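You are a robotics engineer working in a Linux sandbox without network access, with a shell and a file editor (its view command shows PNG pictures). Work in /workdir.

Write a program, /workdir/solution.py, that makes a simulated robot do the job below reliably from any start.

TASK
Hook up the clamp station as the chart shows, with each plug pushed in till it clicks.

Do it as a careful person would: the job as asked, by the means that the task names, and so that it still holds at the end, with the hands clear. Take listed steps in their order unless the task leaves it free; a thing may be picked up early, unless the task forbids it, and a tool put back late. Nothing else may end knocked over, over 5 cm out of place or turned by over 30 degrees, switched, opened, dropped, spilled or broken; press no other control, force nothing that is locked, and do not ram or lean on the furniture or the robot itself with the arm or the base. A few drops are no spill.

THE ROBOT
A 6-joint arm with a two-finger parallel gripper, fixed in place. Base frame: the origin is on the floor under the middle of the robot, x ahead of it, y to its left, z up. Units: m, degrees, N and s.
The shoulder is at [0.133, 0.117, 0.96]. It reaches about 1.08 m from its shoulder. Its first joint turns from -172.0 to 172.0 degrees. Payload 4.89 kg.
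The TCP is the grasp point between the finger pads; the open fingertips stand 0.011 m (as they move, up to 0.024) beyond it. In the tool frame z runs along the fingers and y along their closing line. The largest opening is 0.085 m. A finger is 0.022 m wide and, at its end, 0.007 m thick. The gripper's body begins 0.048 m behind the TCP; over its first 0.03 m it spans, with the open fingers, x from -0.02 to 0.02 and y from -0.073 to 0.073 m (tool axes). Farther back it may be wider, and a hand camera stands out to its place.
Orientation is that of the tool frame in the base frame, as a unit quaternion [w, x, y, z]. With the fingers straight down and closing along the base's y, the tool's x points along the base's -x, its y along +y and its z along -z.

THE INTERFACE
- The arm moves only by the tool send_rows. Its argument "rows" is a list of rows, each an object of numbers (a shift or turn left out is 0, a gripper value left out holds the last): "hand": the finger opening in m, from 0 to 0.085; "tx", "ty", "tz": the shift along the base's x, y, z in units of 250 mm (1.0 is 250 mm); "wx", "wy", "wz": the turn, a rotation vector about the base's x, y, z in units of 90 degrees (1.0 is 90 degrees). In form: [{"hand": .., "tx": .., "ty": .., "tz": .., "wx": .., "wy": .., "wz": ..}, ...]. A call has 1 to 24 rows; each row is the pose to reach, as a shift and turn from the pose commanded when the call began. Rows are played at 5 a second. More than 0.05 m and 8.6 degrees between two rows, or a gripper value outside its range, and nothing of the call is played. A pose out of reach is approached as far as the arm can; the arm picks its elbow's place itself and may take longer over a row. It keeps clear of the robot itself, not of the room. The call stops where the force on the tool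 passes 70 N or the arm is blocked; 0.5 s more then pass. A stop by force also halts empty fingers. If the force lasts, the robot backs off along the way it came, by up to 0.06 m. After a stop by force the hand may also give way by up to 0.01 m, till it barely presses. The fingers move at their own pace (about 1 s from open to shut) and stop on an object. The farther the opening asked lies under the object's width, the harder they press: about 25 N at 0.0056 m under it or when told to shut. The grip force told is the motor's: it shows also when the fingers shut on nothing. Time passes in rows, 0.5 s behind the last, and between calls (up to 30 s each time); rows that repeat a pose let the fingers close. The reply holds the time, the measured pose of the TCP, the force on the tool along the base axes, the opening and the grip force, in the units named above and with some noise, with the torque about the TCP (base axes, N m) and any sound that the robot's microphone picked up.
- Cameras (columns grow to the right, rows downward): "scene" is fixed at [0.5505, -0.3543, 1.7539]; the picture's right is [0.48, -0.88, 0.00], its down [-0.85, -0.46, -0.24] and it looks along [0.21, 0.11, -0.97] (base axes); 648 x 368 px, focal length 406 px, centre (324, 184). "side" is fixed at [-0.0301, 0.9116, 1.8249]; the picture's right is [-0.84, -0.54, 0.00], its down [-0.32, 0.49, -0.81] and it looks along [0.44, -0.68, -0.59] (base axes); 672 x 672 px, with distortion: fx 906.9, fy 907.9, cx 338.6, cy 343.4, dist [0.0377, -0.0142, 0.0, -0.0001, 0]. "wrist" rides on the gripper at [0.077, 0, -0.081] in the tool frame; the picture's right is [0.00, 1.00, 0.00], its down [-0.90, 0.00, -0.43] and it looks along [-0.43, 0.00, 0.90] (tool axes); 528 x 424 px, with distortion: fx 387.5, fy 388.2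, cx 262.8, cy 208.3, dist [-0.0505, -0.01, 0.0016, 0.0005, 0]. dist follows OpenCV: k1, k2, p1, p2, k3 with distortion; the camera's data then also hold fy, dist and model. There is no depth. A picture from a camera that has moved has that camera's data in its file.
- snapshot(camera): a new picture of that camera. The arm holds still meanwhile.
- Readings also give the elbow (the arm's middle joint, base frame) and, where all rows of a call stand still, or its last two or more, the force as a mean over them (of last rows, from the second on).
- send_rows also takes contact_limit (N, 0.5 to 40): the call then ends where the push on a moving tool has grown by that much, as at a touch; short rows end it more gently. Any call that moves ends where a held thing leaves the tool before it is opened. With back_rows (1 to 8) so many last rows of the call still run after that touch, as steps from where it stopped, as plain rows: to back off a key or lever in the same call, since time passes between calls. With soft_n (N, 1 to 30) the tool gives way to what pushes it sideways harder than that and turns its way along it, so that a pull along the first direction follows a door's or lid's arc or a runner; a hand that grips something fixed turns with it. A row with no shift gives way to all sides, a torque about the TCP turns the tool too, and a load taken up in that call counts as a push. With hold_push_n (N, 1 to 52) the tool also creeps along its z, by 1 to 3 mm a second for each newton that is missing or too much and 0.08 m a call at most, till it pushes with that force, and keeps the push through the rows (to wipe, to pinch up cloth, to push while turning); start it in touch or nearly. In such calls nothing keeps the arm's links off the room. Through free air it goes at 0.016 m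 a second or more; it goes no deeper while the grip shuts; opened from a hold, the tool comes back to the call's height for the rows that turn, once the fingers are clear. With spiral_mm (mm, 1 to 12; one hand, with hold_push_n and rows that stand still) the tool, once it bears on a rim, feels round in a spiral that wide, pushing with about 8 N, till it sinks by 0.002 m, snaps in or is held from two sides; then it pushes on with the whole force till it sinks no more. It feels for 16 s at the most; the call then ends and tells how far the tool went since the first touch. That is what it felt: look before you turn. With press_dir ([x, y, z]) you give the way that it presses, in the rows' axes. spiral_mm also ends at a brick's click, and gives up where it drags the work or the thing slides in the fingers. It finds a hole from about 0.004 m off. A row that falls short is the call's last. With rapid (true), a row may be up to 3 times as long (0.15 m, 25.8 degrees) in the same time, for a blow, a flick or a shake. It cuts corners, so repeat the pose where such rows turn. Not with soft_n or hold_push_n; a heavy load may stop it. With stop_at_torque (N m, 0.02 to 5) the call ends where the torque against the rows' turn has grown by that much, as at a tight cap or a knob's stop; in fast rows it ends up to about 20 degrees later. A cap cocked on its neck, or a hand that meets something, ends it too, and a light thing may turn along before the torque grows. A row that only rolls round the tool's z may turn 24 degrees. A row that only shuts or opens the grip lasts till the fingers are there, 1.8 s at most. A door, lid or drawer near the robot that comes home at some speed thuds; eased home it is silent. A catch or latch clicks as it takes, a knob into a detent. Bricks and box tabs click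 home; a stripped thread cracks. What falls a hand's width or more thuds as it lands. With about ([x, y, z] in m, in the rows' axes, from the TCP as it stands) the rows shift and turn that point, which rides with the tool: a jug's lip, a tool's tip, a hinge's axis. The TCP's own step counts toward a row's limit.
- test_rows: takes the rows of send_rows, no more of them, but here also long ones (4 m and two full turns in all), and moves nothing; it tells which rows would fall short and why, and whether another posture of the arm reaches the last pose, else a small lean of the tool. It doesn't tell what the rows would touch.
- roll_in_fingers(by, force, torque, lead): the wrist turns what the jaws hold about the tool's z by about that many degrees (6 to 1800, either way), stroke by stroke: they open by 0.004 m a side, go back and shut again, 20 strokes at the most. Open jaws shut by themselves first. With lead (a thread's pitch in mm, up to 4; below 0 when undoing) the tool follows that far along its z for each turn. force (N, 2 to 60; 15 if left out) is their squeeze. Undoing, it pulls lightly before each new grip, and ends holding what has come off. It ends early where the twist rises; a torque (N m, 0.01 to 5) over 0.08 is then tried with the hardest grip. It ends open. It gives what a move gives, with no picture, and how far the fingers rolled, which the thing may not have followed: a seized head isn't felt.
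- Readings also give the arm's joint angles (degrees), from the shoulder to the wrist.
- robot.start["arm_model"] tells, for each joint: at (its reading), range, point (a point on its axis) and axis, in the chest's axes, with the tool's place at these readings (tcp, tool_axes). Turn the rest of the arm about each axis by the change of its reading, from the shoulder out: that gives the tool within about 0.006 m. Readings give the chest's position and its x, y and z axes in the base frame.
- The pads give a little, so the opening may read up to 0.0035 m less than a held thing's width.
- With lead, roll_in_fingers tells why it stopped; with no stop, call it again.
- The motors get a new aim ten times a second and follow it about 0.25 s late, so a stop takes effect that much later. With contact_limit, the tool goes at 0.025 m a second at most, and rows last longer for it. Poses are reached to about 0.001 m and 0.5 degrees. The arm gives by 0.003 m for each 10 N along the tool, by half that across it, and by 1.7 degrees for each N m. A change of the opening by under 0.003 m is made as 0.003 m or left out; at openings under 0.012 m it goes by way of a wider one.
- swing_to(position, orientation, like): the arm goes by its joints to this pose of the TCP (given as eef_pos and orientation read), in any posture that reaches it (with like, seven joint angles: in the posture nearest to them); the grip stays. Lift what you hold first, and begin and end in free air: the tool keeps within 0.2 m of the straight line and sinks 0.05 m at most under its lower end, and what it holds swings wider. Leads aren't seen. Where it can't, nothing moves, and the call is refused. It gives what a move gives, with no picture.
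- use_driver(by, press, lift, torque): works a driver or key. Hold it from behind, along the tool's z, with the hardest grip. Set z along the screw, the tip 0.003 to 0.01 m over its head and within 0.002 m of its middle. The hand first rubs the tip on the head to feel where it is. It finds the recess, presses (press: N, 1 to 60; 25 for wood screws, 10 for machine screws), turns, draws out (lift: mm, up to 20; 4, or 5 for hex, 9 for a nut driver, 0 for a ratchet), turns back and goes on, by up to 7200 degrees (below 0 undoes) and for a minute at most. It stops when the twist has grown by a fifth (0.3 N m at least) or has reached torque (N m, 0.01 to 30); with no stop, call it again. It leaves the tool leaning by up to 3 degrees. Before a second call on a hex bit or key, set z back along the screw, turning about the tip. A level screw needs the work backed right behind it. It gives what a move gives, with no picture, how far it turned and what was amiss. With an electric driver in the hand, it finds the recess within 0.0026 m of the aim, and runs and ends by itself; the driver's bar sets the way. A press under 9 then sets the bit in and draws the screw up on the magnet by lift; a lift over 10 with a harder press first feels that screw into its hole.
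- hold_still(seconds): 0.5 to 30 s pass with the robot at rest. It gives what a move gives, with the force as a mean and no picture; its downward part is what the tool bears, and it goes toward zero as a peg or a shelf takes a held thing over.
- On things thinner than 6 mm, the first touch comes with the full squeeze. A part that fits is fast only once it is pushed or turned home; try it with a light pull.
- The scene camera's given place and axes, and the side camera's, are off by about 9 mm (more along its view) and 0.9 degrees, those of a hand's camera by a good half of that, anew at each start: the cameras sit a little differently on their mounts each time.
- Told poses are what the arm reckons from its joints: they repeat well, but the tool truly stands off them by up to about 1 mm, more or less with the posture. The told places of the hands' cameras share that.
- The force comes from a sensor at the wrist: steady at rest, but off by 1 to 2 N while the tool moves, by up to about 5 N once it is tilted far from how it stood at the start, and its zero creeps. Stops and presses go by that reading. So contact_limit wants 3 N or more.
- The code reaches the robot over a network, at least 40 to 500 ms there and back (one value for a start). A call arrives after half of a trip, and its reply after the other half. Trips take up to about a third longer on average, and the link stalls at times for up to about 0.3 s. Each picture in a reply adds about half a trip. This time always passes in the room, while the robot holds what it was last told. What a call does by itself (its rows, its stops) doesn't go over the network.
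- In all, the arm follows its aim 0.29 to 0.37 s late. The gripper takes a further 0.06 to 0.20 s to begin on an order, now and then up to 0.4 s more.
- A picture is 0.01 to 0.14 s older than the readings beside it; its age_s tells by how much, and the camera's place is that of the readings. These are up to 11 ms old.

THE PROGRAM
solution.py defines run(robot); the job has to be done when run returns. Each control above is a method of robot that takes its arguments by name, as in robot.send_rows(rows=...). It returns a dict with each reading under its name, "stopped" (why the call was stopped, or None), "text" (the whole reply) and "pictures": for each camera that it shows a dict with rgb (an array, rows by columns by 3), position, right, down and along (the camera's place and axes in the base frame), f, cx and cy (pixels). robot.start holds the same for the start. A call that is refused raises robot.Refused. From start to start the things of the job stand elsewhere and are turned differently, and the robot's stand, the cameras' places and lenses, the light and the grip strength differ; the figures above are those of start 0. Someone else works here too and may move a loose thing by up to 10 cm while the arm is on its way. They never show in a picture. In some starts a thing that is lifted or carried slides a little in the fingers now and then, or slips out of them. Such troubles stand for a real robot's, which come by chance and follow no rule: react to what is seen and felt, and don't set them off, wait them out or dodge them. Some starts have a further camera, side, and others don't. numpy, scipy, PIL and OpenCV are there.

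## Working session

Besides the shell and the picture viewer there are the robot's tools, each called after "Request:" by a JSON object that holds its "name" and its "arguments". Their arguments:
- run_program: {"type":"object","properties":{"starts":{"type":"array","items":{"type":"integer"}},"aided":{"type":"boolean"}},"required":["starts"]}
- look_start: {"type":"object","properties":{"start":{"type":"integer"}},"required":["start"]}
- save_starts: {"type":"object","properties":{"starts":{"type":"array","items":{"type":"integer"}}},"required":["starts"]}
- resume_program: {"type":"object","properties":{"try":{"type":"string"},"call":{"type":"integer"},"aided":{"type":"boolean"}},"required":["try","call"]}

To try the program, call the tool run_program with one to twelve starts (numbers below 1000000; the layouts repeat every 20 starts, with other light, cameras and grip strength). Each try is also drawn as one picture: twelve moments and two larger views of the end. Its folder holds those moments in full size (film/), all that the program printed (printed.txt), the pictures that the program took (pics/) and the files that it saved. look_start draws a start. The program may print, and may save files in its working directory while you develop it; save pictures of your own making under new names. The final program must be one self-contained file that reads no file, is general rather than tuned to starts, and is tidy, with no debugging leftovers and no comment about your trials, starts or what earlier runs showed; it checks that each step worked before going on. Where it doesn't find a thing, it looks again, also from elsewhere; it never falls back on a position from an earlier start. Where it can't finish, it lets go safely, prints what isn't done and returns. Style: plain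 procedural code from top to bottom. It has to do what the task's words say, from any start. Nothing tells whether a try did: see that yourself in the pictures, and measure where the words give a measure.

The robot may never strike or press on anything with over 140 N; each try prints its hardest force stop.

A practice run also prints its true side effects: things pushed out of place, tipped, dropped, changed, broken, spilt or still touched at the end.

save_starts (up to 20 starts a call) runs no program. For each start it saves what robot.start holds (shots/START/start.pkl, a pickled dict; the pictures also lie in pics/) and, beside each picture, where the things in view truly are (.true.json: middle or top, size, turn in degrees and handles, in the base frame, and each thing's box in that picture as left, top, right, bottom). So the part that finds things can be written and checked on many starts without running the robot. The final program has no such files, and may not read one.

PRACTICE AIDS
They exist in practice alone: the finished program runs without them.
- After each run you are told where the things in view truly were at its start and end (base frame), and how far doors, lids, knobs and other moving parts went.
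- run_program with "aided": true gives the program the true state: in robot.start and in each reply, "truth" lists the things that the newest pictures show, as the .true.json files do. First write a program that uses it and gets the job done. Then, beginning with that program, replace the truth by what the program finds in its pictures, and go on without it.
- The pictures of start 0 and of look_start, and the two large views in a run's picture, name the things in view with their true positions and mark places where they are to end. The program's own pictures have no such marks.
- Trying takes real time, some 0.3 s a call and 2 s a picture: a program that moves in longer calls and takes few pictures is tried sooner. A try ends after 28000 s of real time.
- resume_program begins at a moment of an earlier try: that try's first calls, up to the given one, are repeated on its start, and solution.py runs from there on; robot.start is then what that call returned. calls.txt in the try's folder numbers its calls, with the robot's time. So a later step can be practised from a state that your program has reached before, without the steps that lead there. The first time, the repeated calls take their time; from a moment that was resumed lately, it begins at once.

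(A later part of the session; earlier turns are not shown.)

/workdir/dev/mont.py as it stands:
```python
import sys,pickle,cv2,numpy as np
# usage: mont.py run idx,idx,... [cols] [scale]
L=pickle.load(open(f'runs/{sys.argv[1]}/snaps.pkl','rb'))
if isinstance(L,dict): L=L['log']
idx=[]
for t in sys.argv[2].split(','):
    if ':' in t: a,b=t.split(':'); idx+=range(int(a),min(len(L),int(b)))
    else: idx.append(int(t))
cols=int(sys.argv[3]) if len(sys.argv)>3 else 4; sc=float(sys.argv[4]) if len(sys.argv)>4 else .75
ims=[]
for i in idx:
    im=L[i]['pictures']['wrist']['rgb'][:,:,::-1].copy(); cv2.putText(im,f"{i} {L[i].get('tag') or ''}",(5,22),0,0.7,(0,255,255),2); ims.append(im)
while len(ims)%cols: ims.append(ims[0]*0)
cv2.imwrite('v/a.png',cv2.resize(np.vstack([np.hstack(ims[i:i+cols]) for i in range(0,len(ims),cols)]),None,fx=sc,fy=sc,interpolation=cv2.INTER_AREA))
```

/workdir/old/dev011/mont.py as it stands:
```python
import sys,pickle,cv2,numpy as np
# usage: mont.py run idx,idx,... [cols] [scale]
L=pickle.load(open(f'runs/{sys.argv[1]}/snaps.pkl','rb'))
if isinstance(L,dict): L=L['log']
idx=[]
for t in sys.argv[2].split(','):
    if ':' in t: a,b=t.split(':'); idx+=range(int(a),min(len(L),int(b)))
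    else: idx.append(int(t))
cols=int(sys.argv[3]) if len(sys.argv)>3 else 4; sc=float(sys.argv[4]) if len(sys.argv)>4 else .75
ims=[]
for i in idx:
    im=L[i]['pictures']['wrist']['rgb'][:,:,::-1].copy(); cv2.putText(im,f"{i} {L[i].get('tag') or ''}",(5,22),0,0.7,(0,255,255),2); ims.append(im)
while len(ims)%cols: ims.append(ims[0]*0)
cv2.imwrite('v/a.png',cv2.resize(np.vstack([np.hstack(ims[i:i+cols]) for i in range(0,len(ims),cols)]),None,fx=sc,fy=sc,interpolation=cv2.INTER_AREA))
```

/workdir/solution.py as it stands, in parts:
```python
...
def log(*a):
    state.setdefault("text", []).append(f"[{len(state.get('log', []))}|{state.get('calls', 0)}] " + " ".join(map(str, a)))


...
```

Request:
{"name": "run_program", "arguments": {"starts": [4,6,8,19,10,12,9,11], "aided": true}}

```text
start 4: the program ran to its end; ended at 870 s after 533 calls; force stops 0; side effects: none; picture: runs/012_start4/film.png
truly, at the start (base frame, m): blue hose middle [0.75, 0.141, 0.744]; blue plug middle [0.856, 0.147, 0.748], turned -106.0 degrees; blue plug middle [0.836, 0.078, 0.748], turned -106.0 degrees; red hose middle [0.66, -0.011, 0.744]; red plug middle [0.767, -0.015, 0.748], turned -112.0 degrees; red plug middle [0.74, -0.082, 0.748], turned -112.0 degrees; grey lead middle [0.714, -0.216, 0.747]; grey plug middle [0.797, -0.149, 0.748], turned -71.0 degrees; grey plug middle [0.818, -0.218, 0.748], turned -69.0 degrees; yellow lead middle [0.692, -0.303, 0.745]; yellow plug middle [0.795, -0.282, 0.749], turned -101.0 degrees; yellow plug middle [0.784, -0.358, 0.748], turned -99.0 degrees; green lead middle [0.639, -0.397, 0.743]; green plug middle [0.743, -0.419, 0.748], turned -122.0 degrees; green plug middle [0.705, -0.48, 0.748], turned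 -121.0 degrees
truly, at the end (base frame, m): blue hose middle [0.771, -0.007, 0.779]; blue plug middle [0.87, 0.032, 0.792], turned -90.0 degrees; blue plug middle [0.87, -0.048, 0.792], turned -90.0 degrees; red hose middle [0.777, -0.008, 0.78]; red plug middle [0.87, 0.077, 0.792], turned -89.0 degrees; red plug middle [0.87, -0.094, 0.792], turned -92.0 degrees; grey lead middle [0.775, -0.211, 0.775]; grey plug middle [0.868, -0.142, 0.792], turned -88.0 degrees; grey plug middle [0.868, -0.275, 0.792], turned -90.0 degrees; yellow lead middle [0.778, -0.312, 0.772]; yellow plug middle [0.868, -0.229, 0.792], turned -90.0 degrees; yellow plug middle [0.868, -0.395, 0.792], turned -90.0 degrees; green lead middle [0.786, -0.383, 0.776]; green plug middle [0.868, -0.46, 0.792], turned -90.0 degrees; green plug middle [0.868, -0.321, 0.792], turned -90.0 degrees
Done: all ten plugs are home.
cpu 36 pics 174 time 870.0

start 6: the program ran to its end; ended at 1545 s after 933 calls; force stops 0; side effects: none; picture: runs/012_start6/film.png
truly, at the start (base frame, m): blue hose middle [0.54, 0.17, 0.744]; blue plug middle [0.646, 0.184, 0.748], turned -102.0 degrees; blue plug middle [0.631, 0.114, 0.748], turned -102.0 degrees; red hose middle [0.582, -0.112, 0.746]; red plug middle [0.68, -0.073, 0.748], turned -89.0 degrees; red plug middle [0.686, -0.144, 0.748], turned -89.0 degrees; grey lead middle [0.582, -0.145, 0.744]; grey plug middle [0.681, -0.109, 0.748], turned -90.0 degrees; grey plug middle [0.681, -0.181, 0.748], turned -90.0 degrees; yellow lead middle [0.542, -0.311, 0.747]; yellow plug middle [0.622, -0.228, 0.748], turned -59.0 degrees; yellow plug middle [0.638, -0.304, 0.748], turned -61.0 degrees; green lead middle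 [0.555, -0.399, 0.745]; green plug middle [0.642, -0.366, 0.749], turned -95.0 degrees; green plug middle [0.666, -0.43, 0.748], turned -90.0 degrees
truly, at the end (base frame, m): blue hose middle [0.621, 0.044, 0.78]; blue plug middle [0.72, 0.082, 0.792], turned -90.0 degrees; blue plug middle [0.72, 0.002, 0.792], turned -90.0 degrees; red hose middle [0.627, 0.043, 0.781]; red plug middle [0.72, 0.128, 0.792], turned -89.0 degrees; red plug middle [0.72, -0.044, 0.792], turned -90.0 degrees; grey lead middle [0.624, -0.159, 0.777]; grey plug middle [0.718, -0.091, 0.792], turned -90.0 degrees; grey plug middle [0.718, -0.225, 0.792], turned -90.0 degrees; yellow lead middle [0.689, -0.235, 0.785]; yellow plug middle [0.718, -0.344, 0.792], turned -93.0 degrees; yellow plug middle [0.718, -0.179, 0.792], turned -90.0 degrees; green lead middle [0.641, -0.332, 0.78]; green plug middle [0.718, -0.41, 0.792], turned -91.0 degrees; green plug middle [0.719, -0.271, 0.792], turned -90.0 degrees
Done: all ten plugs are home.
cpu 71 pics 308 time 1544.9

start 8: the program ran to its end; ended at 724 s after 447 calls; force stops 0; side effects: none; picture: runs/012_start8/film.png
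truly, at the start (base frame, m): blue hose middle [0.492, 0.055, 0.745]; blue plug middle [0.58, 0.116, 0.748], turned -75.0 degrees; blue plug middle [0.599, 0.038, 0.749], turned -79.0 degrees; red hose middle [0.582, 0.055, 0.744]; red plug middle [0.683, 0.09, 0.748], turned -91.0 degrees; red plug middle [0.682, 0.017, 0.748], turned -91.0 degrees; grey lead middle [0.544, -0.084, 0.744]; grey plug middle [0.64, -0.04, 0.748], turned -85.0 degrees; grey plug middle [0.646, -0.111, 0.748], turned -85.0 degrees; yellow lead middle [0.557, -0.217, 0.744]; yellow plug middle [0.653, -0.174, 0.748], turned -86.0 degrees; yellow plug middle [0.658, -0.246, 0.748], turned -86.0 degrees; green lead middle [0.585, -0.36, 0.744]; green plug middle [0.689, -0.344, 0.748], turned -102.0 degrees; green plug middle [0.675, -0.415, 0.748], turned -102.0 degrees
truly, at the end (base frame, m): blue hose middle [0.621, 0.096, 0.781]; blue plug middle [0.72, 0.132, 0.792], turned -90.0 degrees; blue plug middle [0.72, 0.052, 0.792], turned -90.0 degrees; red hose middle [0.626, 0.092, 0.782]; red plug middle [0.72, 0.177, 0.792], turned -88.0 degrees; red plug middle [0.72, 0.006, 0.792], turned -92.0 degrees; grey lead middle [0.624, -0.107, 0.773]; grey plug middle [0.718, -0.041, 0.792], turned -90.0 degrees; grey plug middle [0.718, -0.175, 0.791], turned -89.0 degrees; yellow lead middle [0.626, -0.213, 0.777]; yellow plug middle [0.718, -0.129, 0.792], turned -90.0 degrees; yellow plug middle [0.718, -0.295, 0.792], turned -90.0 degrees; green lead middle [0.64, -0.285, 0.778]; green plug middle [0.718, -0.36, 0.792], turned -90.0 degrees; green plug middle [0.718, -0.221, 0.792], turned -90.0 degrees
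Done: all ten plugs are home.
cpu 27 pics 144 time 723.9

start 19: the program ran to its end; ended at 904 s after 531 calls; force stops 0; side effects: none; picture: runs/012_start19/film.png
truly, at the start (base frame, m): blue hose middle [0.612, 0.132, 0.744]; blue plug middle [0.718, 0.121, 0.748], turned -116.0 degrees; blue plug middle [0.687, 0.056, 0.748], turned -116.0 degrees; red hose middle [0.634, -0.073, 0.744]; red plug middle [0.73, -0.026, 0.748], turned -84.0 degrees; red plug middle [0.738, -0.097, 0.748], turned -83.0 degrees; grey lead middle [0.618, -0.3, 0.744]; grey plug middle [0.715, -0.261, 0.748], turned -88.0 degrees; grey plug middle [0.718, -0.333, 0.748], turned -88.0 degrees; yellow lead middle [0.697, -0.293, 0.748]; yellow plug middle [0.794, -0.269, 0.748], turned -94.0 degrees; yellow plug middle [0.789, -0.341, 0.748], turned -94.0 degrees; green lead middle [0.685, -0.44, 0.744]; green plug middle [0.79, -0.43, 0.748], turned -105.0 degrees; green plug middle [0.772, -0.5, 0.748], turned -105.0 degrees
truly, at the end (base frame, m): blue hose middle [0.72, -0.006, 0.781]; blue plug middle [0.82, 0.032, 0.792], turned -90.0 degrees; blue plug middle [0.82, -0.048, 0.792], turned -91.0 degrees; red hose middle [0.726, -0.009, 0.782]; red plug middle [0.82, 0.077, 0.792], turned -88.0 degrees; red plug middle [0.82, -0.094, 0.792], turned -91.0 degrees; grey lead middle [0.725, -0.209, 0.772]; grey plug middle [0.818, -0.141, 0.792], turned -89.0 degrees; grey plug middle [0.818, -0.275, 0.792], turned -90.0 degrees; yellow lead middle [0.729, -0.311, 0.78]; yellow plug middle [0.818, -0.229, 0.792], turned -90.0 degrees; yellow plug middle [0.818, -0.395, 0.792], turned -91.0 degrees; green lead middle [0.723, -0.391, 0.779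]; green plug middle [0.818, -0.321, 0.793], turned -90.0 degrees; green plug middle [0.818, -0.46, 0.792], turned -90.0 degrees
Done: all ten plugs are home.
cpu 35 pics 177 time 903.5

start 10: the program ran to its end; ended at 759 s after 478 calls; force stops 0; side effects: none; picture: runs/012_start10/film.png
truly, at the start (base frame, m): blue hose middle [0.684, 0.136, 0.744]; blue plug middle [0.784, 0.174, 0.748], turned -89.0 degrees; blue plug middle [0.785, 0.102, 0.748], turned -89.0 degrees; red hose middle [0.614, 0.003, 0.744]; red plug middle [0.72, -0.005, 0.748], turned -114.0 degrees; red plug middle [0.691, -0.071, 0.748], turned -114.0 degrees; grey lead middle [0.627, -0.142, 0.744]; grey plug middle [0.731, -0.129, 0.748], turned -103.0 degrees; grey plug middle [0.715, -0.199, 0.748], turned -103.0 degrees; yellow lead middle [0.644, -0.33, 0.746]; yellow plug middle [0.718, -0.257, 0.748], turned -64.0 degrees; yellow plug middle [0.746, -0.314, 0.749], turned -63.0 degrees; green lead middle [0.679, -0.386, 0.744]; green plug middle [0.784, -0.39, 0.748], turned -112.0 degrees; green plug middle [0.758, -0.457, 0.748], turned -112.0 degrees
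truly, at the end (base frame, m): blue hose middle [0.721, 0.043, 0.779]; blue plug middle [0.82, 0.082, 0.792], turned -90.0 degrees; blue plug middle [0.82, 0.002, 0.792], turned -90.0 degrees; red hose middle [0.727, 0.041, 0.78]; red plug middle [0.82, 0.127, 0.792], turned -89.0 degrees; red plug middle [0.82, -0.044, 0.792], turned -91.0 degrees; grey lead middle [0.725, -0.159, 0.773]; grey plug middle [0.818, -0.091, 0.792], turned -90.0 degrees; grey plug middle [0.818, -0.225, 0.792], turned -90.0 degrees; yellow lead middle [0.726, -0.264, 0.777]; yellow plug middle [0.818, -0.179, 0.792], turned -90.0 degrees; yellow plug middle [0.818, -0.345, 0.791], turned -91.0 degrees; green lead middle [0.744, -0.323, 0.786]; green plug middle [0.818, -0.41, 0.792], turned -90.0 degrees; green plug middle [0.818, -0.272, 0.793], turned -90.0 degrees; station chart middle [1.068, -0.236, 0.873], turned -90.0 degrees
Done: all ten plugs are home.
cpu 31 pics 160 time 759.3

start 12: the program ran to its end; ended at 623 s after 374 calls; force stops 0; side effects: none; picture: runs/012_start12/film.png
truly, at the start (base frame, m): blue hose middle [0.66, 0.008, 0.744]; blue plug middle [0.751, 0.063, 0.748], turned -79.0 degrees; blue plug middle [0.765, -0.008, 0.748], turned -79.0 degrees; red hose middle [0.688, -0.131, 0.744]; red plug middle [0.791, -0.099, 0.748], turned -92.0 degrees; red plug middle [0.788, -0.171, 0.748], turned -92.0 degrees; grey lead middle [0.632, -0.256, 0.744]; grey plug middle [0.728, -0.213, 0.748], turned -86.0 degrees; grey plug middle [0.733, -0.285, 0.748], turned -86.0 degrees; yellow lead middle [0.661, -0.398, 0.744]; yellow plug middle [0.755, -0.348, 0.748], turned -80.0 degrees; yellow plug middle [0.763, -0.418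, 0.748], turned -82.0 degrees; green lead middle [0.621, -0.527, 0.744]; green plug middle [0.735, -0.491, 0.748], turned -92.0 degrees; green plug middle [0.686, -0.63, 0.748], turned -130.0 degrees
truly, at the end (base frame, m): blue hose middle [0.72, -0.057, 0.781]; blue plug middle [0.82, -0.018, 0.792], turned -90.0 degrees; blue plug middle [0.82, -0.098, 0.792], turned -90.0 degrees; red hose middle [0.726, -0.058, 0.782]; red plug middle [0.82, 0.028, 0.792], turned -89.0 degrees; red plug middle [0.82, -0.143, 0.792], turned -91.0 degrees; grey lead middle [0.724, -0.257, 0.776]; grey plug middle [0.818, -0.191, 0.792], turned -90.0 degrees; grey plug middle [0.818, -0.325, 0.792], turned -90.0 degrees; yellow lead middle [0.726, -0.364, 0.78]; yellow plug middle [0.818, -0.279, 0.792], turned -90.0 degrees; yellow plug middle [0.818, -0.445, 0.792], turned -91.0 degrees; green lead middle [0.724, -0.44, 0.778]; green plug middle [0.818, -0.371, 0.792], turned -89.0 degrees; green plug middle [0.818, -0.51, 0.792], turned -90.0 degrees
Done: all ten plugs are home.
cpu 21 pics 119 time 623.1

start 9: the program ran to its end; ended at 720 s after 369 calls; force stops 0; side effects: none; picture: runs/012_start9/film.png
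truly, at the start (base frame, m): blue hose middle [0.46, 0.168, 0.744]; blue plug middle [0.562, 0.138, 0.748], turned -126.0 degrees; blue plug middle [0.52, 0.08, 0.748], turned -126.0 degrees; red hose middle [0.522, -0.004, 0.744]; red plug middle [0.627, 0.015, 0.748], turned -99.0 degrees; red plug middle [0.616, -0.056, 0.748], turned -99.0 degrees; grey lead middle [0.508, -0.193, 0.744]; grey plug middle [0.578, -0.118, 0.748], turned -63.0 degrees; grey plug middle [0.615, -0.179, 0.748], turned -64.0 degrees; yellow lead middle [0.518, -0.304, 0.744]; yellow plug middle [0.616, -0.256, 0.748], turned -82.0 degrees; yellow plug middle [0.617, -0.328, 0.748], turned -83.0 degrees; green lead middle [0.508, -0.44, 0.744]; green plug middle [0.605, -0.398, 0.748], turned -87.0 degrees; green plug middle [0.609, -0.47, 0.748], turned -86.0 degrees
truly, at the end (base frame, m): blue hose middle [0.571, 0.044, 0.779]; blue plug middle [0.67, 0.082, 0.792], turned -90.0 degrees; blue plug middle [0.67, 0.002, 0.792], turned -90.0 degrees; red hose middle [0.576, 0.041, 0.78]; red plug middle [0.67, 0.127, 0.792], turned -88.0 degrees; red plug middle [0.67, -0.043, 0.792], turned -92.0 degrees; grey lead middle [0.574, -0.16, 0.776]; grey plug middle [0.668, -0.091, 0.792], turned -89.0 degrees; grey plug middle [0.668, -0.225, 0.792], turned -89.0 degrees; yellow lead middle [0.576, -0.263, 0.78]; yellow plug middle [0.668, -0.179, 0.792], turned -90.0 degrees; yellow plug middle [0.668, -0.345, 0.792], turned -90.0 degrees; green lead middle [0.582, -0.332, 0.78]; green plug middle [0.668, -0.41, 0.792], turned -90.0 degrees; green plug middle [0.668, -0.271, 0.793], turned 75.0 degrees
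Done: all ten plugs are home.
cpu 18 pics 115 time 719.3

start 11: the program ran to its end; ended at 635 s after 365 calls; force stops 0; side effects: none; picture: runs/012_start11/film.png
truly, at the start (base frame, m): blue hose middle [0.504, 0.073, 0.738]; blue plug middle [0.587, 0.14, 0.749], turned -71.0 degrees; blue plug middle [0.61, 0.071, 0.748], turned -71.0 degrees; red hose middle [0.58, -0.057, 0.744]; red plug middle [0.662, 0.012, 0.748], turned -70.0 degrees; red plug middle [0.687, -0.056, 0.748], turned -70.0 degrees; grey lead middle [0.626, -0.177, 0.744]; grey plug middle [0.722, -0.134, 0.748], turned -86.0 degrees; grey plug middle [0.727, -0.206, 0.748], turned -86.0 degrees; yellow lead middle [0.62, -0.324, 0.744]; yellow plug middle [0.701, -0.257, 0.748], turned -71.0 degrees; yellow plug middle [0.725, -0.325, 0.748], turned -71.0 degrees; green lead middle [0.614, -0.489, 0.744]; green plug middle [0.691, -0.417, 0.748], turned -67.0 degrees; green plug middle [0.719, -0.484, 0.748], turned -67.0 degrees
truly, at the end (base frame, m): blue hose middle [0.67, 0.039, 0.783]; blue plug middle [0.77, 0.082, 0.792], turned -90.0 degrees; blue plug middle [0.77, 0.002, 0.792], turned -90.0 degrees; red hose middle [0.677, 0.043, 0.779]; red plug middle [0.77, 0.128, 0.792], turned -90.0 degrees; red plug middle [0.77, -0.043, 0.792], turned -91.0 degrees; grey lead middle [0.675, -0.159, 0.774]; grey plug middle [0.768, -0.091, 0.792], turned -90.0 degrees; grey plug middle [0.769, -0.225, 0.792], turned -90.0 degrees; yellow lead middle [0.676, -0.263, 0.779]; yellow plug middle [0.768, -0.179, 0.792], turned -90.0 degrees; yellow plug middle [0.769, -0.345, 0.792], turned -90.0 degrees; green lead middle [0.687, -0.336, 0.78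]; green plug middle [0.768, -0.41, 0.791], turned -90.0 degrees; green plug middle [0.768, -0.271, 0.793], turned -90.0 degrees
Done: all ten plugs are home.
cpu 19 pics 118 time 634.2
```

```bash
cd /workdir; cp solution.py old/sol012.py; cat > dev/short.py <<'E'
import sys,re
for run in sys.argv[1:]:
    out=[]; sp=0
    for l in open(f'/workdir/runs/{run}/log.txt'):
        l=l.rstrip(); pre,rest=l.split('] ',1); pic=pre[1:].split('|')[0]; rest=rest.strip()
        if ' <- ' in l:
            m=re.match(r"(.*) <- (\w+) (\[.*?\]) \{'cost': ([-\d.]+)",rest); p=eval(m[3])
            out.append(f"{pic}:{m[1].split()[-1]}({p[0]},{p[1]},{p[3]}{',z%d'%p[2] if abs(p[2]-8.5)>3 else ''}){'c%.0f'%float(m[4]) if float(m[4])>3 else ''}")
        elif rest.startswith('DRAG'): out.append(f"{pic}:DRAG {rest.split()[1]} "+''.join(re.findall(r'(?:at|to) \[-?\d+, -?\d+',rest)).replace(' ','')+' c'+rest.split()[-1])
        elif rest.startswith('ASIDE'): out.append(f"{pic}:"+rest.replace(', ',','))
        elif rest.startswith('SPIRAL'): out.append('sp' if 'snap' in rest else 'SP!'+rest.split()[2])
        elif rest.startswith('push26') and 'snap' not in rest: out.append('NOSNAP'+rest.split()[2])
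        elif rest.startswith('hover') and float(rest.split()[2])<0.8: out.append('HOVER'+rest.split()[2])
        elif rest.startswith('down') and max(map(abs,map(float,rest[rest.index('[')+1:rest.index(']')].split())))>2.9: out.append('DOWN'+rest[5:rest.index(']')+1].replace(' ',',').replace(',,',','))
        elif rest.startswith('grip') and not 0.0135<float(rest.split('gap ')[1].split()[0])<0.019: out.append('GRIP'+rest.split('gap ')[1].split()[0])
        elif rest.startswith('slide') and (abs(float(rest.split()[1]))>2 or float(rest.split()[5])<0.7): out.append('slide'+'/'.join(rest.split()[1:6:2]))
        elif rest.startswith('bring'): out.append('DROP' if 'left the tool' in rest else 'BRING'+rest[6:rest.index(']')+1].replace(' ',',').replace(',,',',')+('stop' if 'stopped' in rest else ''))
        elif rest.startswith(('NO JOB','CAUGHT','CHECK','no pinch','pulled STOP')): out.append(pic+':'+rest.split(' F[')[0][:30])
    print('==',run,' '.join(out))
E
python dev/short.py $(cd runs; ls -d 012_*)
```

```text
== 012_start10 15:B(-150,158,-24) sp 23:DRAG red at[-83,227to[-108,252 c4.1 29:SHUT(-28,273,12) 38:OPEN(-58,399,1) 46:A(-27,266,15)c3 sp 55:2(-125,27,-13) 72:NO JOB grey 76:DRAG grey at[-159,86to[-112,91 c1.2 77:no pinch 82:DRAG grey at[-81,151to[-124,95 c6.3 88:COIL(-44,97,14) 97:F1(-94,-91,27) 105:1(-78,-17,37)c6 114:K1(-56,-162,-22)c9 slide1.8/-1.0/0.68 127:DRAG green at[-85,-193to[-201,-237 c17.7 138:DRAG green at[-86,-219to[-108,-259 c4.3 144:3(-47,-249,6) sp
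== 012_start11 15:B(-106,166,20) sp 23:DRAG red at[-85,224to[-116,259 c4.9 29:SHUT(-29,264,10) 38:A(-182,293,20) sp 51:OPEN(-169,364,77) slide0.3/0.0/0.67 sp 60:2(-65,19,4) 68:COIL(-55,90,17) 77:F1(-66,-101,19) 85:1(-71,-25,28)c3 94:K1(-100,-194,23) 102:3(-50,-264,-10) sp
== 012_start12 15:B(-55,154,-3) SP!3.9 23:SHUT(-31,246,0) sp 32:OPEN(-91,386,11) 40:A(-29,249,6) 49:COIL(-113,112,4) 57:DRAG grey at[-92,100to[-133,64 c6.2 63:2(-45,65,0) 72:F1(-77,-94,8) 80:1(-69,-20,27)c4 89:K1(-154,-301,-39) slide2.8/-5.0/0.48 97:DRAG green at[-139,-128to[-170,-70 c10.5 103:3(-136,-38,64)c15 slide1.0/-1.0/0.69 sp
== 012_start19 15:B(-104,177,6) sp 23:SHUT(-28,229,-10) sp 32:OPEN(-123,398,-26) 40:A(-28,252,6) sp 54:ASIDE yellow [-51,-66,9,-4,-1] to -0.174 cost 0.0 total 1.7 69:2(-124,-65,0)c10 82:DRAG grey at[-124,48to[-149,76 c6.2 93:DRAG grey at[-155,57to[-156,122 c13.2 99:COIL(-123,141,57) slide1.0/-4.0/0.68 sp 108:DRAG yellow at[-145,-83to[-191,-90 c4.6 114:DRAG yellow at[-214,-90to[-234,-140 c5.3 120:F1(-152,-147,-20) sp 133:1(-130,41,38)c6 DOWN[-0.6,-2.,10.9] 138:DRAG yellow at[-154,9to[-177,-51 c5.4 144:1(-126,-3,54)c11 153:K1(-69,-219,-26) sp 161:3(-59,-78,22)c7 sp
== 012_start4 15:B(-152,196,-22) 23:SHUT(-28,312,24)c5 sp 32:OPEN(-36,425,-16) 40:A(-27,272,17)c9 54:ASIDE yellow [-107,-82,9,-9,-1] to -0.112 cost 0.0 total 0.2 64:ASIDE yellow [-69,-111,8,-11,0] to -0.141 cost 2.3 total 2.8 70:2(-88,76,51) 78:COIL(-112,130,46) SP!0.5 86:F1(-96,-106,-41) sp 94:DRAG yellow at[-80,-15to[-83,-58 c19.8 95:no pinch 99:DRAG yellow at[-108,0to[-114,-52 c18.2 100:pulled STOP [ 4.2 31.2  0.6] 105:DRAG yellow at[-108,-4to[-117,-64 c12.0 106:pulled STOP [ 4.9 41.8  0.9] 111:DRAG yellow at[-101,-8to[-109,-66 c26.7 112:pulled STOP [ 4.7 41.6 -0.2] 117:1(-50,-40,-31,z19)c7 126:K1(-148,-145,-33)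 139:3(-131,-317,-57) 155:CHECK failed BOX 2 159:2(-24,-1,3,z51) NOSNAP-0.0
== 012_start6 15:SHUT(-62,152,1) 28:B(-102,151,-61) 37:OPEN(-96,411,-12) DROP 43:OPEN(-98,414,-11) 51:A(-36,236,-3) 60:2(-60,45,-8) 68:COIL(-75,164,45) sp 82:ASIDE green [-76,-206,8,0,-1] to -0.243 cost 0.0 total 0.2 92:ASIDE green [-71,-242,9,-5,0] to -0.272 cost 0.0 total 0.2 98:F1(-136,-21,43) sp 106:DRAG yellow at[-105,-127to[-117,-225 c18.2 DOWN[-0.5,-0.8,3.5] 107:no pinch 111:DRAG yellow at[-139,-144to[-156,-199 c23.7 117:DRAG yellow at[-189,-170to[-189,-147 c17.6 123:DRAG yellow at[-190,-154to[-195,-141 c23.4 129:1(-73,-190,-9)c31 DOWN[-3.,,0.2,15.1] 134:1(-72,-190,-8)c42 DOWN[-1.9,-1.2,12.2] 143:ASIDE green [-77,-266,8,-13,-1] to -0.290 cost 0.0 total 0.2 149:ASIDE green [-71,-290,9,-11,-1] to -0.290 cost 0.0 total 0.2 155:ASIDE green [-69,-290,8,-10,-1] to -0.290 cost 0.0 total 0.2 161:ASIDE green [-71,-289,9,-11,-1] to -0.290 cost 0.0 total 0.2 167:K1(-59,-216,-14)c31 DOWN[-1.5,0.2,14.3] 172:K1(-58,-216,-14)c42 DOWN[-1.5,-0.8,14.2] 200:ASIDE green [-72,-289,8,-10,-1] to -0.290 cost 0.0 total 0.2 210:ASIDE green [-71,-289,9,-12,-1] to -0.290 cost 0.0 total 0.2 216:DRAG yellow at[-185,-171to[-186,-145 c15.7 222:DRAG yellow at[-187,-156to[-195,-154 c22.3 228:DRAG yellow at[-195,-149to[-206,-156 c23.7 234:DRAG yellow at[-193,-147to[-205,-61 c24.6 253:NO JOB yellow 257:DRAG yellow at[-230,-77to[-131,2 c1.5 264:1(-243,-40,-153)c14 slide1.0/-2.0/0.58 SP!4.5 NOSNAP-1.8 272:1(-28,45,2,z53) 284:K1(-121,-105,-30) sp 292:3(-54,-250,-4)
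== 012_start8 20:B(-60,192,-1) 28:SHUT(-34,264,6) 37:A(-117,282,49)c6 45:DRAG blue at[-169,289to[-202,299 c13.0 51:DRAG blue at[-171,285to[-190,304 c11.7 57:OPEN(-89,319,29)c8 SP!9.2 66:COIL(-101,135,5) 74:2(-52,49,-18) 84:F1(-82,-72,4) 92:1(-83,-5,32)c12 slide6.0/0.0/0.82 SP!6.3 NOSNAP-8.5 100:1(-50,42,26,z15)c13 sp 109:K1(-51,-168,-11) 122:DRAG green at[-86,-206to[-148,-249 c10.2 128:3(-38,-228,11)
== 012_start9 15:B(-76,170,-9) sp 23:SHUT(-28,247,-1) sp 32:OPEN(-128,367,-36) sp 40:A(-55,211,-19)c9 49:2(-76,43,26) sp 57:COIL(-25,82,9) sp 66:F1(-73,-104,7) 74:1(-60,-29,21)c5 83:K1(-86,-174,4) 91:3(-51,-261,-6) slide2.0/5.0/0.41 NOSNAP0.1 99:3(-55,-67,35,z15) sp
```

```bash
cd /workdir; python dev/mont.py 012_start6 13,21,26,58,66,75,85,95,103,108,114,126 4 0.6
```

```text
(no output)
```

View /workdir/v/a.png

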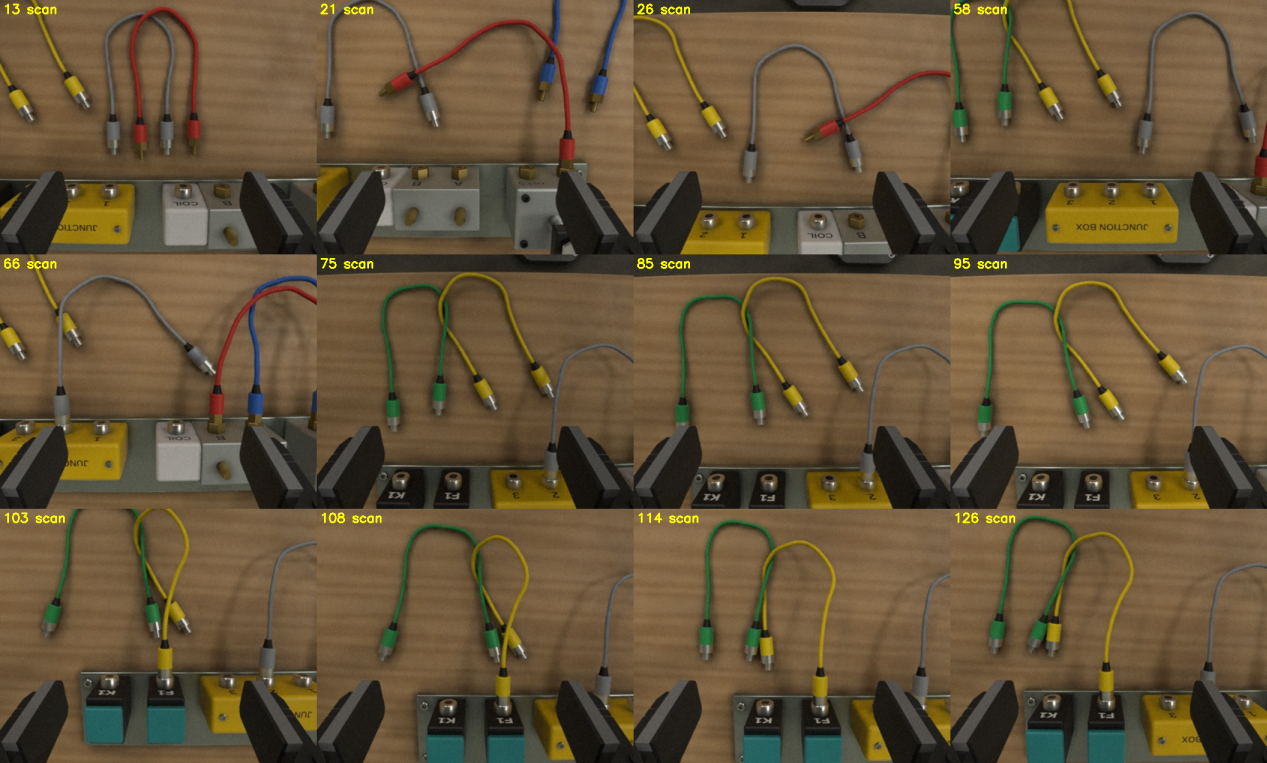

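```bash
cd /workdir; python dev/mont.py 012_start19 47,62,66,79,90,96,105,111,117,130,141,150 4 0.6; cp v/a.png v/b.png;  python dev/mont.py 012_start8 12,17,34,42,48,54,106,119 4 0.6; grep -E "^\[(15|20)\|" runs/012_start8/log.txt | cut -c1-120
```

```text
[15|30]   plug red [-60, 192, 8, -1, 0] sc 1.25 cost 0.0 path 20 ['blue']
[15|30]   plug red [-59, 264, 8, -1, -1] sc 1.24 cost 0.0 path 20 
[20|40] VALVE B <- red [-60, 192, 8, -1, 0] {'cost': 0.0, 'total': 0.114, 'lean': 15.0, 'ahead': 0.0, 'gap': 0.034, 'sid
```

View /workdir/v/b.png

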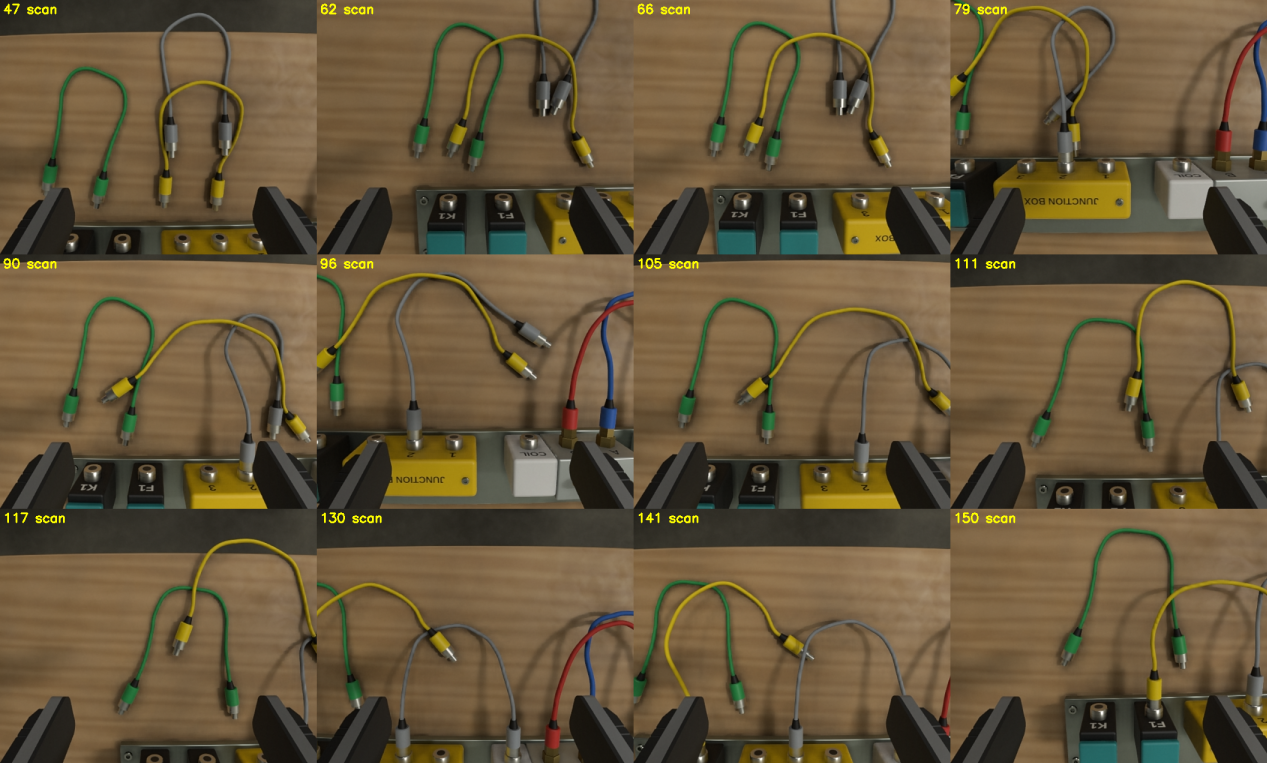

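View /workdir/v/a.png

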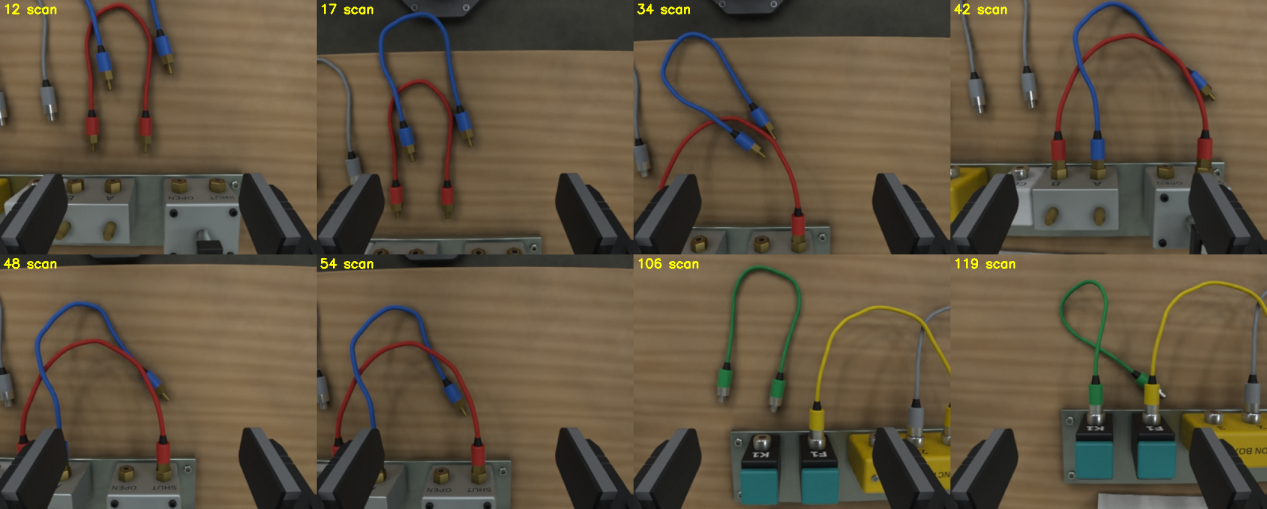

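```bash
cd /workdir; ls; cat dev/build.sh; wc -l dev/*.py solution.py
```

```text
dev
old
pics
runs
shots
solution.py
start0
v
cd /workdir; cat dev/base.py dev/plug.py dev/plan.py dev/act.py dev/devtools.py > solution.py; python -c "import solution"
   303 dev/act.py
    30 dev/ba.py
   250 dev/base.py
    14 dev/col.py
    61 dev/devtools.py
     4 dev/ed.py
    36 dev/exp_hang.py
    40 dev/exp_mech.py
    19 dev/exp_scan.py
    16 dev/exp_survey.py
    14 dev/mont.py
    39 dev/off.py
   347 dev/plan.py
   191 dev/plug.py
    28 dev/rect.py
    19 dev/short.py
     5 dev/t1.py
    15 dev/t2.py
    16 dev/t3.py
    11 dev/t4.py
    24 dev/tdim.py
    22 dev/thand.py
    14 dev/tops.py
    34 dev/tplug.py
    22 dev/tri0.py
  1152 solution.py
  2726 total
```

```bash
cd /workdir; cat dev/base.py
```

```text
import cv2
import numpy as np
from scipy.optimize import least_squares
from scipy.spatial import cKDTree
from scipy.spatial.transform import Rotation

SOCKETS = {"CLAMP SHUT": 0.353, "CLAMP OPEN": 0.307, "VALVE A": 0.227, "VALVE B": 0.181, "VALVE COIL": 0.134,
           "BOX 1": 0.046, "BOX 2": 0.0, "BOX 3": -0.046, "SENSOR F1": -0.120, "SENSOR K1": -0.185}
HOSE_SOCKETS = ("CLAMP SHUT", "CLAMP OPEN", "VALVE A", "VALVE B")
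CHART = {"red": ("VALVE B", "CLAMP SHUT"), "blue": ("VALVE A", "CLAMP OPEN"), "grey": ("VALVE COIL", "BOX 2"),
         "yellow": ("SENSOR F1", "BOX 1"), "green": ("SENSOR K1", "BOX 3")}
COLOURS = list(CHART)
PIN = {"red": 0.014, "blue": 0.014, "grey": 0.011, "yellow": 0.011, "green": 0.011}
CABLE = 0.3
SURVEY = [(0, 0.24, 0, 25), (-0.12, 0.24, -35, 25), (-0.05, 0.24, 35, 20), (0, 0.24, 0, 5),
          (0.1, 0.22, 0, 40), (0.15, 0.24, -35, 20), (0.22, 0.24, 35, 25), (0.27, 0.24, 0, 5)]
LENS = np.array([0.077, 0, -0.081])
UP = np.array([0.0, 0.0, 1.0])
DOWN = np.diag([-1.0, 1.0, -1.0])
WOOD = np.array([1.29, 1.0, 0.69])

state = {}


def rot(axis, degrees):
    return Rotation.from_euler(axis, degrees, degrees=True).as_matrix()


def attitude(yaw, lean):
    return rot("z", yaw) @ rot("y", -lean) @ DOWN


def unit(v):
    return v / np.linalg.norm(v, axis=-1, keepdims=True)


def note(reply):
    w, x, y, z = reply["orientation"]
    state["p"] = np.array(reply["eef_pos"], float)
    state["R"] = Rotation.from_quat([x, y, z, w]).as_matrix()
    state["reply"] = reply
    return reply


def row(shift, turn=(0, 0, 0), hand=None):
    values = [*(np.asarray(shift) / 0.25), *(np.asarray(turn) / (np.pi / 2))]
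    out = dict(zip(("tx", "ty", "tz", "wx", "wy", "wz"), map(float, values)))
    if hand is not None:
        out["hand"] = float(hand)
    return out


def wrap(degrees):
    return (degrees + 180) % 360 - 180


def wrist_turn(p, R):
    """About how far the last joint stands from the middle of its range with the tool at this pose."""
    return wrap(np.degrees(np.arctan2(-R[0, 1], R[1, 1]) - np.arctan2(p[1], p[0])) + 15)


def move(robot, p, R=None, hand=None, step=0.04, **options):
    """Moves the TCP in a straight line; a wide turn goes the way round that the wrist allows."""
    R = state["R"] if R is None else R
    swing = wrist_turn(p, R) - wrist_turn(state["p"], state["R"])
    legs = [((p + state["p"]) / 2, rot("z", swing / 2) @ state["R"])] * int(abs(swing) > 120) + [(p, R)]
    for place, attitude_there in legs:
        for _ in range(4):
            shift = place - state["p"]
            turn = Rotation.from_matrix(attitude_there @ state["R"].T).as_rotvec()
            n = int(max(np.linalg.norm(shift) / step, np.degrees(np.linalg.norm(turn)) / 8)) + 1
            parts = [i / n for i in range(1, n + 1)] + [1.0]
            reply = note(robot.send_rows(rows=[row(shift * s, turn * s, hand) for s in parts[:24]], **options))
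            if reply["stopped"]:
                return reply
            if len(parts) <= 24:
                break
    return reply


def make_view(picture, gap=0.085):
    rgb = picture["rgb"].astype(np.float32) + 1
    hue, sat, _ = cv2.split(cv2.cvtColor(cv2.blur(rgb, (5, 5)) / 256, cv2.COLOR_RGB2HSV))
    wood = (hue > 22) & (hue < 40) & (sat > 0.33) & (sat < 0.62)
    if wood.mean() > 0.1:
        tint = np.median(rgb[wood], axis=0)
        state["gain"] = WOOD * 105 / tint
    return {"rgb": rgb * state.get("gain", np.ones(3)).astype(np.float32),
            "C": np.array(picture["position"], float),
            "R": Rotation.from_matrix(np.column_stack([picture[k] for k in ("right", "down", "along")])).as_matrix(),
            "K": np.array([[picture["f"], 0, picture["cx"]], [0, picture["fy"], picture["cy"]], [0, 0, 1]]),
            "dist": np.array(picture["dist"], float), "gap": gap}


def look(robot):
    r = robot.snapshot(camera="wrist")
    state.setdefault("log", []).append(dict(r, p=state["p"], R=state["R"], gap=state["reply"]["finger_gap"], tag=state.get("tag"), extra=state.get("extra"), time=state["reply"]["time"]))  # DEV
    return make_view(r["pictures"]["wrist"], state["reply"]["finger_gap"])


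def camera(view, mount=None):
    mount = state["mount"] if mount is None else mount
    return view["C"] + view["R"] @ mount[:3], view["R"] @ Rotation.from_rotvec(mount[3:]).as_matrix()


def project(view, points, mount=None):
    C, R = camera(view, mount)
    q = (points - C) @ R
    depth = np.maximum(q[..., 2], 0.01)
    x, y = np.clip(q[..., 0] / depth, -1.3, 1.3), np.clip(q[..., 1] / depth, -1.3, 1.3)
    k1, k2, p1, p2, k3 = view["dist"]
    r2 = x * x + y * y
    radial = 1 + r2 * (k1 + r2 * (k2 + r2 * k3))
    u = x * radial + 2 * p1 * x * y + p2 * (r2 + 2 * x * x)
    v = y * radial + 2 * p2 * x * y + p1 * (r2 + 2 * y * y)
    K = view["K"]
    return np.stack([K[0, 0] * u + K[0, 2], K[1, 1] * v + K[1, 2]], axis=-1)


def rays(view, pixels):
    flat = cv2.undistortPoints(np.asarray(pixels, float).reshape(-1, 1, 2), view["K"], view["dist"])[:, 0]
    return unit(np.column_stack([flat, np.ones(len(flat))]) @ camera(view)[1].T)


def on_level(view, pixels, z):
    C, d = camera(view)[0], rays(view, pixels)
    return C + d * ((z - C[2]) / d[:, 2:])


def sample(image, pixels, outside=0.0):
    grid = pixels.reshape(-1, pixels.shape[-2], 2).astype(np.float32)
    out = cv2.remap(image, grid, None, cv2.INTER_LINEAR, borderMode=cv2.BORDER_CONSTANT, borderValue=(outside,) * 3)
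    return out.reshape(pixels.shape[:-1] + image.shape[2:])


def aim(target, distance, yaw, lean, below=0.0):
    R = attitude(yaw, lean)
    sight = rot("z", yaw) @ rot("y", -(lean + 25.7 + below)) @ -UP
    return target - sight * distance - R @ LENS, R


def junction_box(view):
    """The middle of the largest broad yellow patch."""
    hue, sat, val = cv2.split(cv2.cvtColor(cv2.GaussianBlur(view["rgb"], (0, 0), 1.0) / 256, cv2.COLOR_RGB2HSV))
    mask = ((hue > 41) & (hue < 62) & (sat > 0.68) & (val > 0.15)).astype(np.uint8)
    mask = cv2.morphologyEx(mask, cv2.MORPH_CLOSE, np.ones((5, 5), np.uint8))
    mask = cv2.morphologyEx(mask, cv2.MORPH_OPEN, cv2.getStructuringElement(cv2.MORPH_ELLIPSE, (17, 17)))
    count, _, stats, centres = cv2.connectedComponentsWithStats(mask)
    return centres[1 + np.argmax(stats[1:, 4])] if count > 1 else None


def intersect(views, pixels):
    A, b = np.zeros((3, 3)), np.zeros(3)
    for view, pixel in zip(views, pixels):
        d = rays(view, pixel)[0]
        across = np.eye(3) - np.outer(d, d)
        A, b = A + across, b + across @ camera(view)[0]
    return np.linalg.solve(A, b)


def station_point(local, pose=None):
    pose = state["station"] if pose is None else pose
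    return pose[:3] + np.asarray(local) @ rot("z", pose[3]).T


def socket_point(name, pose=None):
    return station_point([0, SOCKETS[name], 0], pose)


def find_hole(view, name, reach):
    pitch = 0.00025
    radius = (0.0034 if name in HOSE_SOCKETS else 0.0045) / pitch
    k = int(0.0075 / pitch)
    n = int(reach / pitch) + k
    a, b = np.meshgrid(np.arange(-n, n + 1) * pitch, np.arange(-n, n + 1) * pitch)
    points = station_point(np.stack([0 * a, SOCKETS[name] + a, b], axis=-1))
    pixels = project(view, points)
    u, v = pixels[n, n]
    if not (20 < u < 508 and 20 < v < 275):
        return None
    patch = np.log(sample(view["rgb"][..., 0].copy(), pixels) + 8)
    x, y = np.meshgrid(np.arange(-k, k + 1), np.arange(-k, k + 1))
    r, sector = np.hypot(x, y), (np.arctan2(y, x) // (np.pi / 4)) % 8

    def mean(region):
        return cv2.matchTemplate(patch, (region / region.sum()).astype(np.float32), cv2.TM_CCORR)

    ring = (r > radius + 1) & (r < radius + 9)
    steps = np.array([mean(ring & (sector == i)) - mean((r < radius - 1) & (sector == i)) for i in range(8)])
    i, j = np.unravel_index(np.argmax(steps.min(axis=0) + 0.3 * steps.mean(axis=0)), steps.shape[1:])
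    if steps[:, i, j].min() < 0.2:
        return None
    angles = np.linspace(0, 2 * np.pi, 24, endpoint=False)
    spokes = np.column_stack([np.cos(angles), np.sin(angles)])
    radii = np.arange(radius - 6, radius + 6, 0.25)
    centre = np.array([j + k, i + k], float)
    for _ in range(3):
        profile = sample(patch, centre + spokes[:, None] * radii[:, None])
        rise = np.maximum(np.diff(profile, axis=1), 0) ** 2 + 1e-12
        edge = rise @ radii[1:] / rise.sum(axis=1)
        centre += spokes.T @ edge * 2 / len(angles)
    return sample(pixels.astype(np.float32), centre[None, None])[0, 0].astype(float)


def adjust(sightings, guess):
    def residuals(x):
        errors = [project(view, socket_point(name, x[6:]), x[:6]) - pixel for view, name, pixel in sightings]
        prior = [x[:3] / 0.005, x[3:6] / 0.01, (x[6:] - guess) / [0.02, 0.02, 0.02, 5]]
        return np.concatenate(errors + prior)

    fit = least_squares(residuals, np.concatenate([state["mount"], state["station"]]), loss="soft_l1",
                        x_scale=[0.001] * 9 + [0.1])
    state["mount"], state["station"] = fit.x[:6], fit.x[6:]
    return np.linalg.norm(fit.fun[:2 * len(sightings)].reshape(-1, 2), axis=1)


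def sight_box(robot, y):
    """Looks down on the bench and then slantwise at the yellow junction box; gives the box's place."""
    move(robot, np.array([0.6, y, 1.25]), attitude(0, 0), hand=0.085)
    above = look(robot)
    first = junction_box(above)
    if first is None:
        return None
    move(robot, *aim(on_level(above, first, 0.8)[0] - [0, 0.04, 0], 0.36, 0, 30))
    slanted = look(robot)
    second = junction_box(slanted)
    return None if second is None else intersect([above, slanted], [first, second])


def survey(robot):
    """Measures the station's pose and the camera's mount from the socket holes; tells whether they fit."""
    for y in (-0.17, 0.08, -0.4, 0.3):
        state["mount"] = np.zeros(6)
        box = sight_box(robot, y)
        if box is None or not 0.7 < box[2] < 0.9:
            continue
        guess = np.array([box[0] - 0.041, box[1], box[2] + 0.003, 0])
        state["station"], sightings = guess.copy(), []
        for along, distance, yaw, lean in SURVEY:
            move(robot, *aim(station_point([0, along, 0]), distance, yaw, lean))
            view = look(robot)
            holes = {name: find_hole(view, name, 0.012) for name in SOCKETS}
            sightings += [(view, name, pixel) for name, pixel in holes.items() if pixel is not None]
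            errors = adjust(sightings, guess)
        log("survey", len(errors), np.median(errors).round(2), errors.max().round(2), state["mount"].round(4), state["station"].round(4))  # DEV
        if np.sum(errors < 0.8) >= max(20, 0.7 * len(errors)):
            return True
    return False
```

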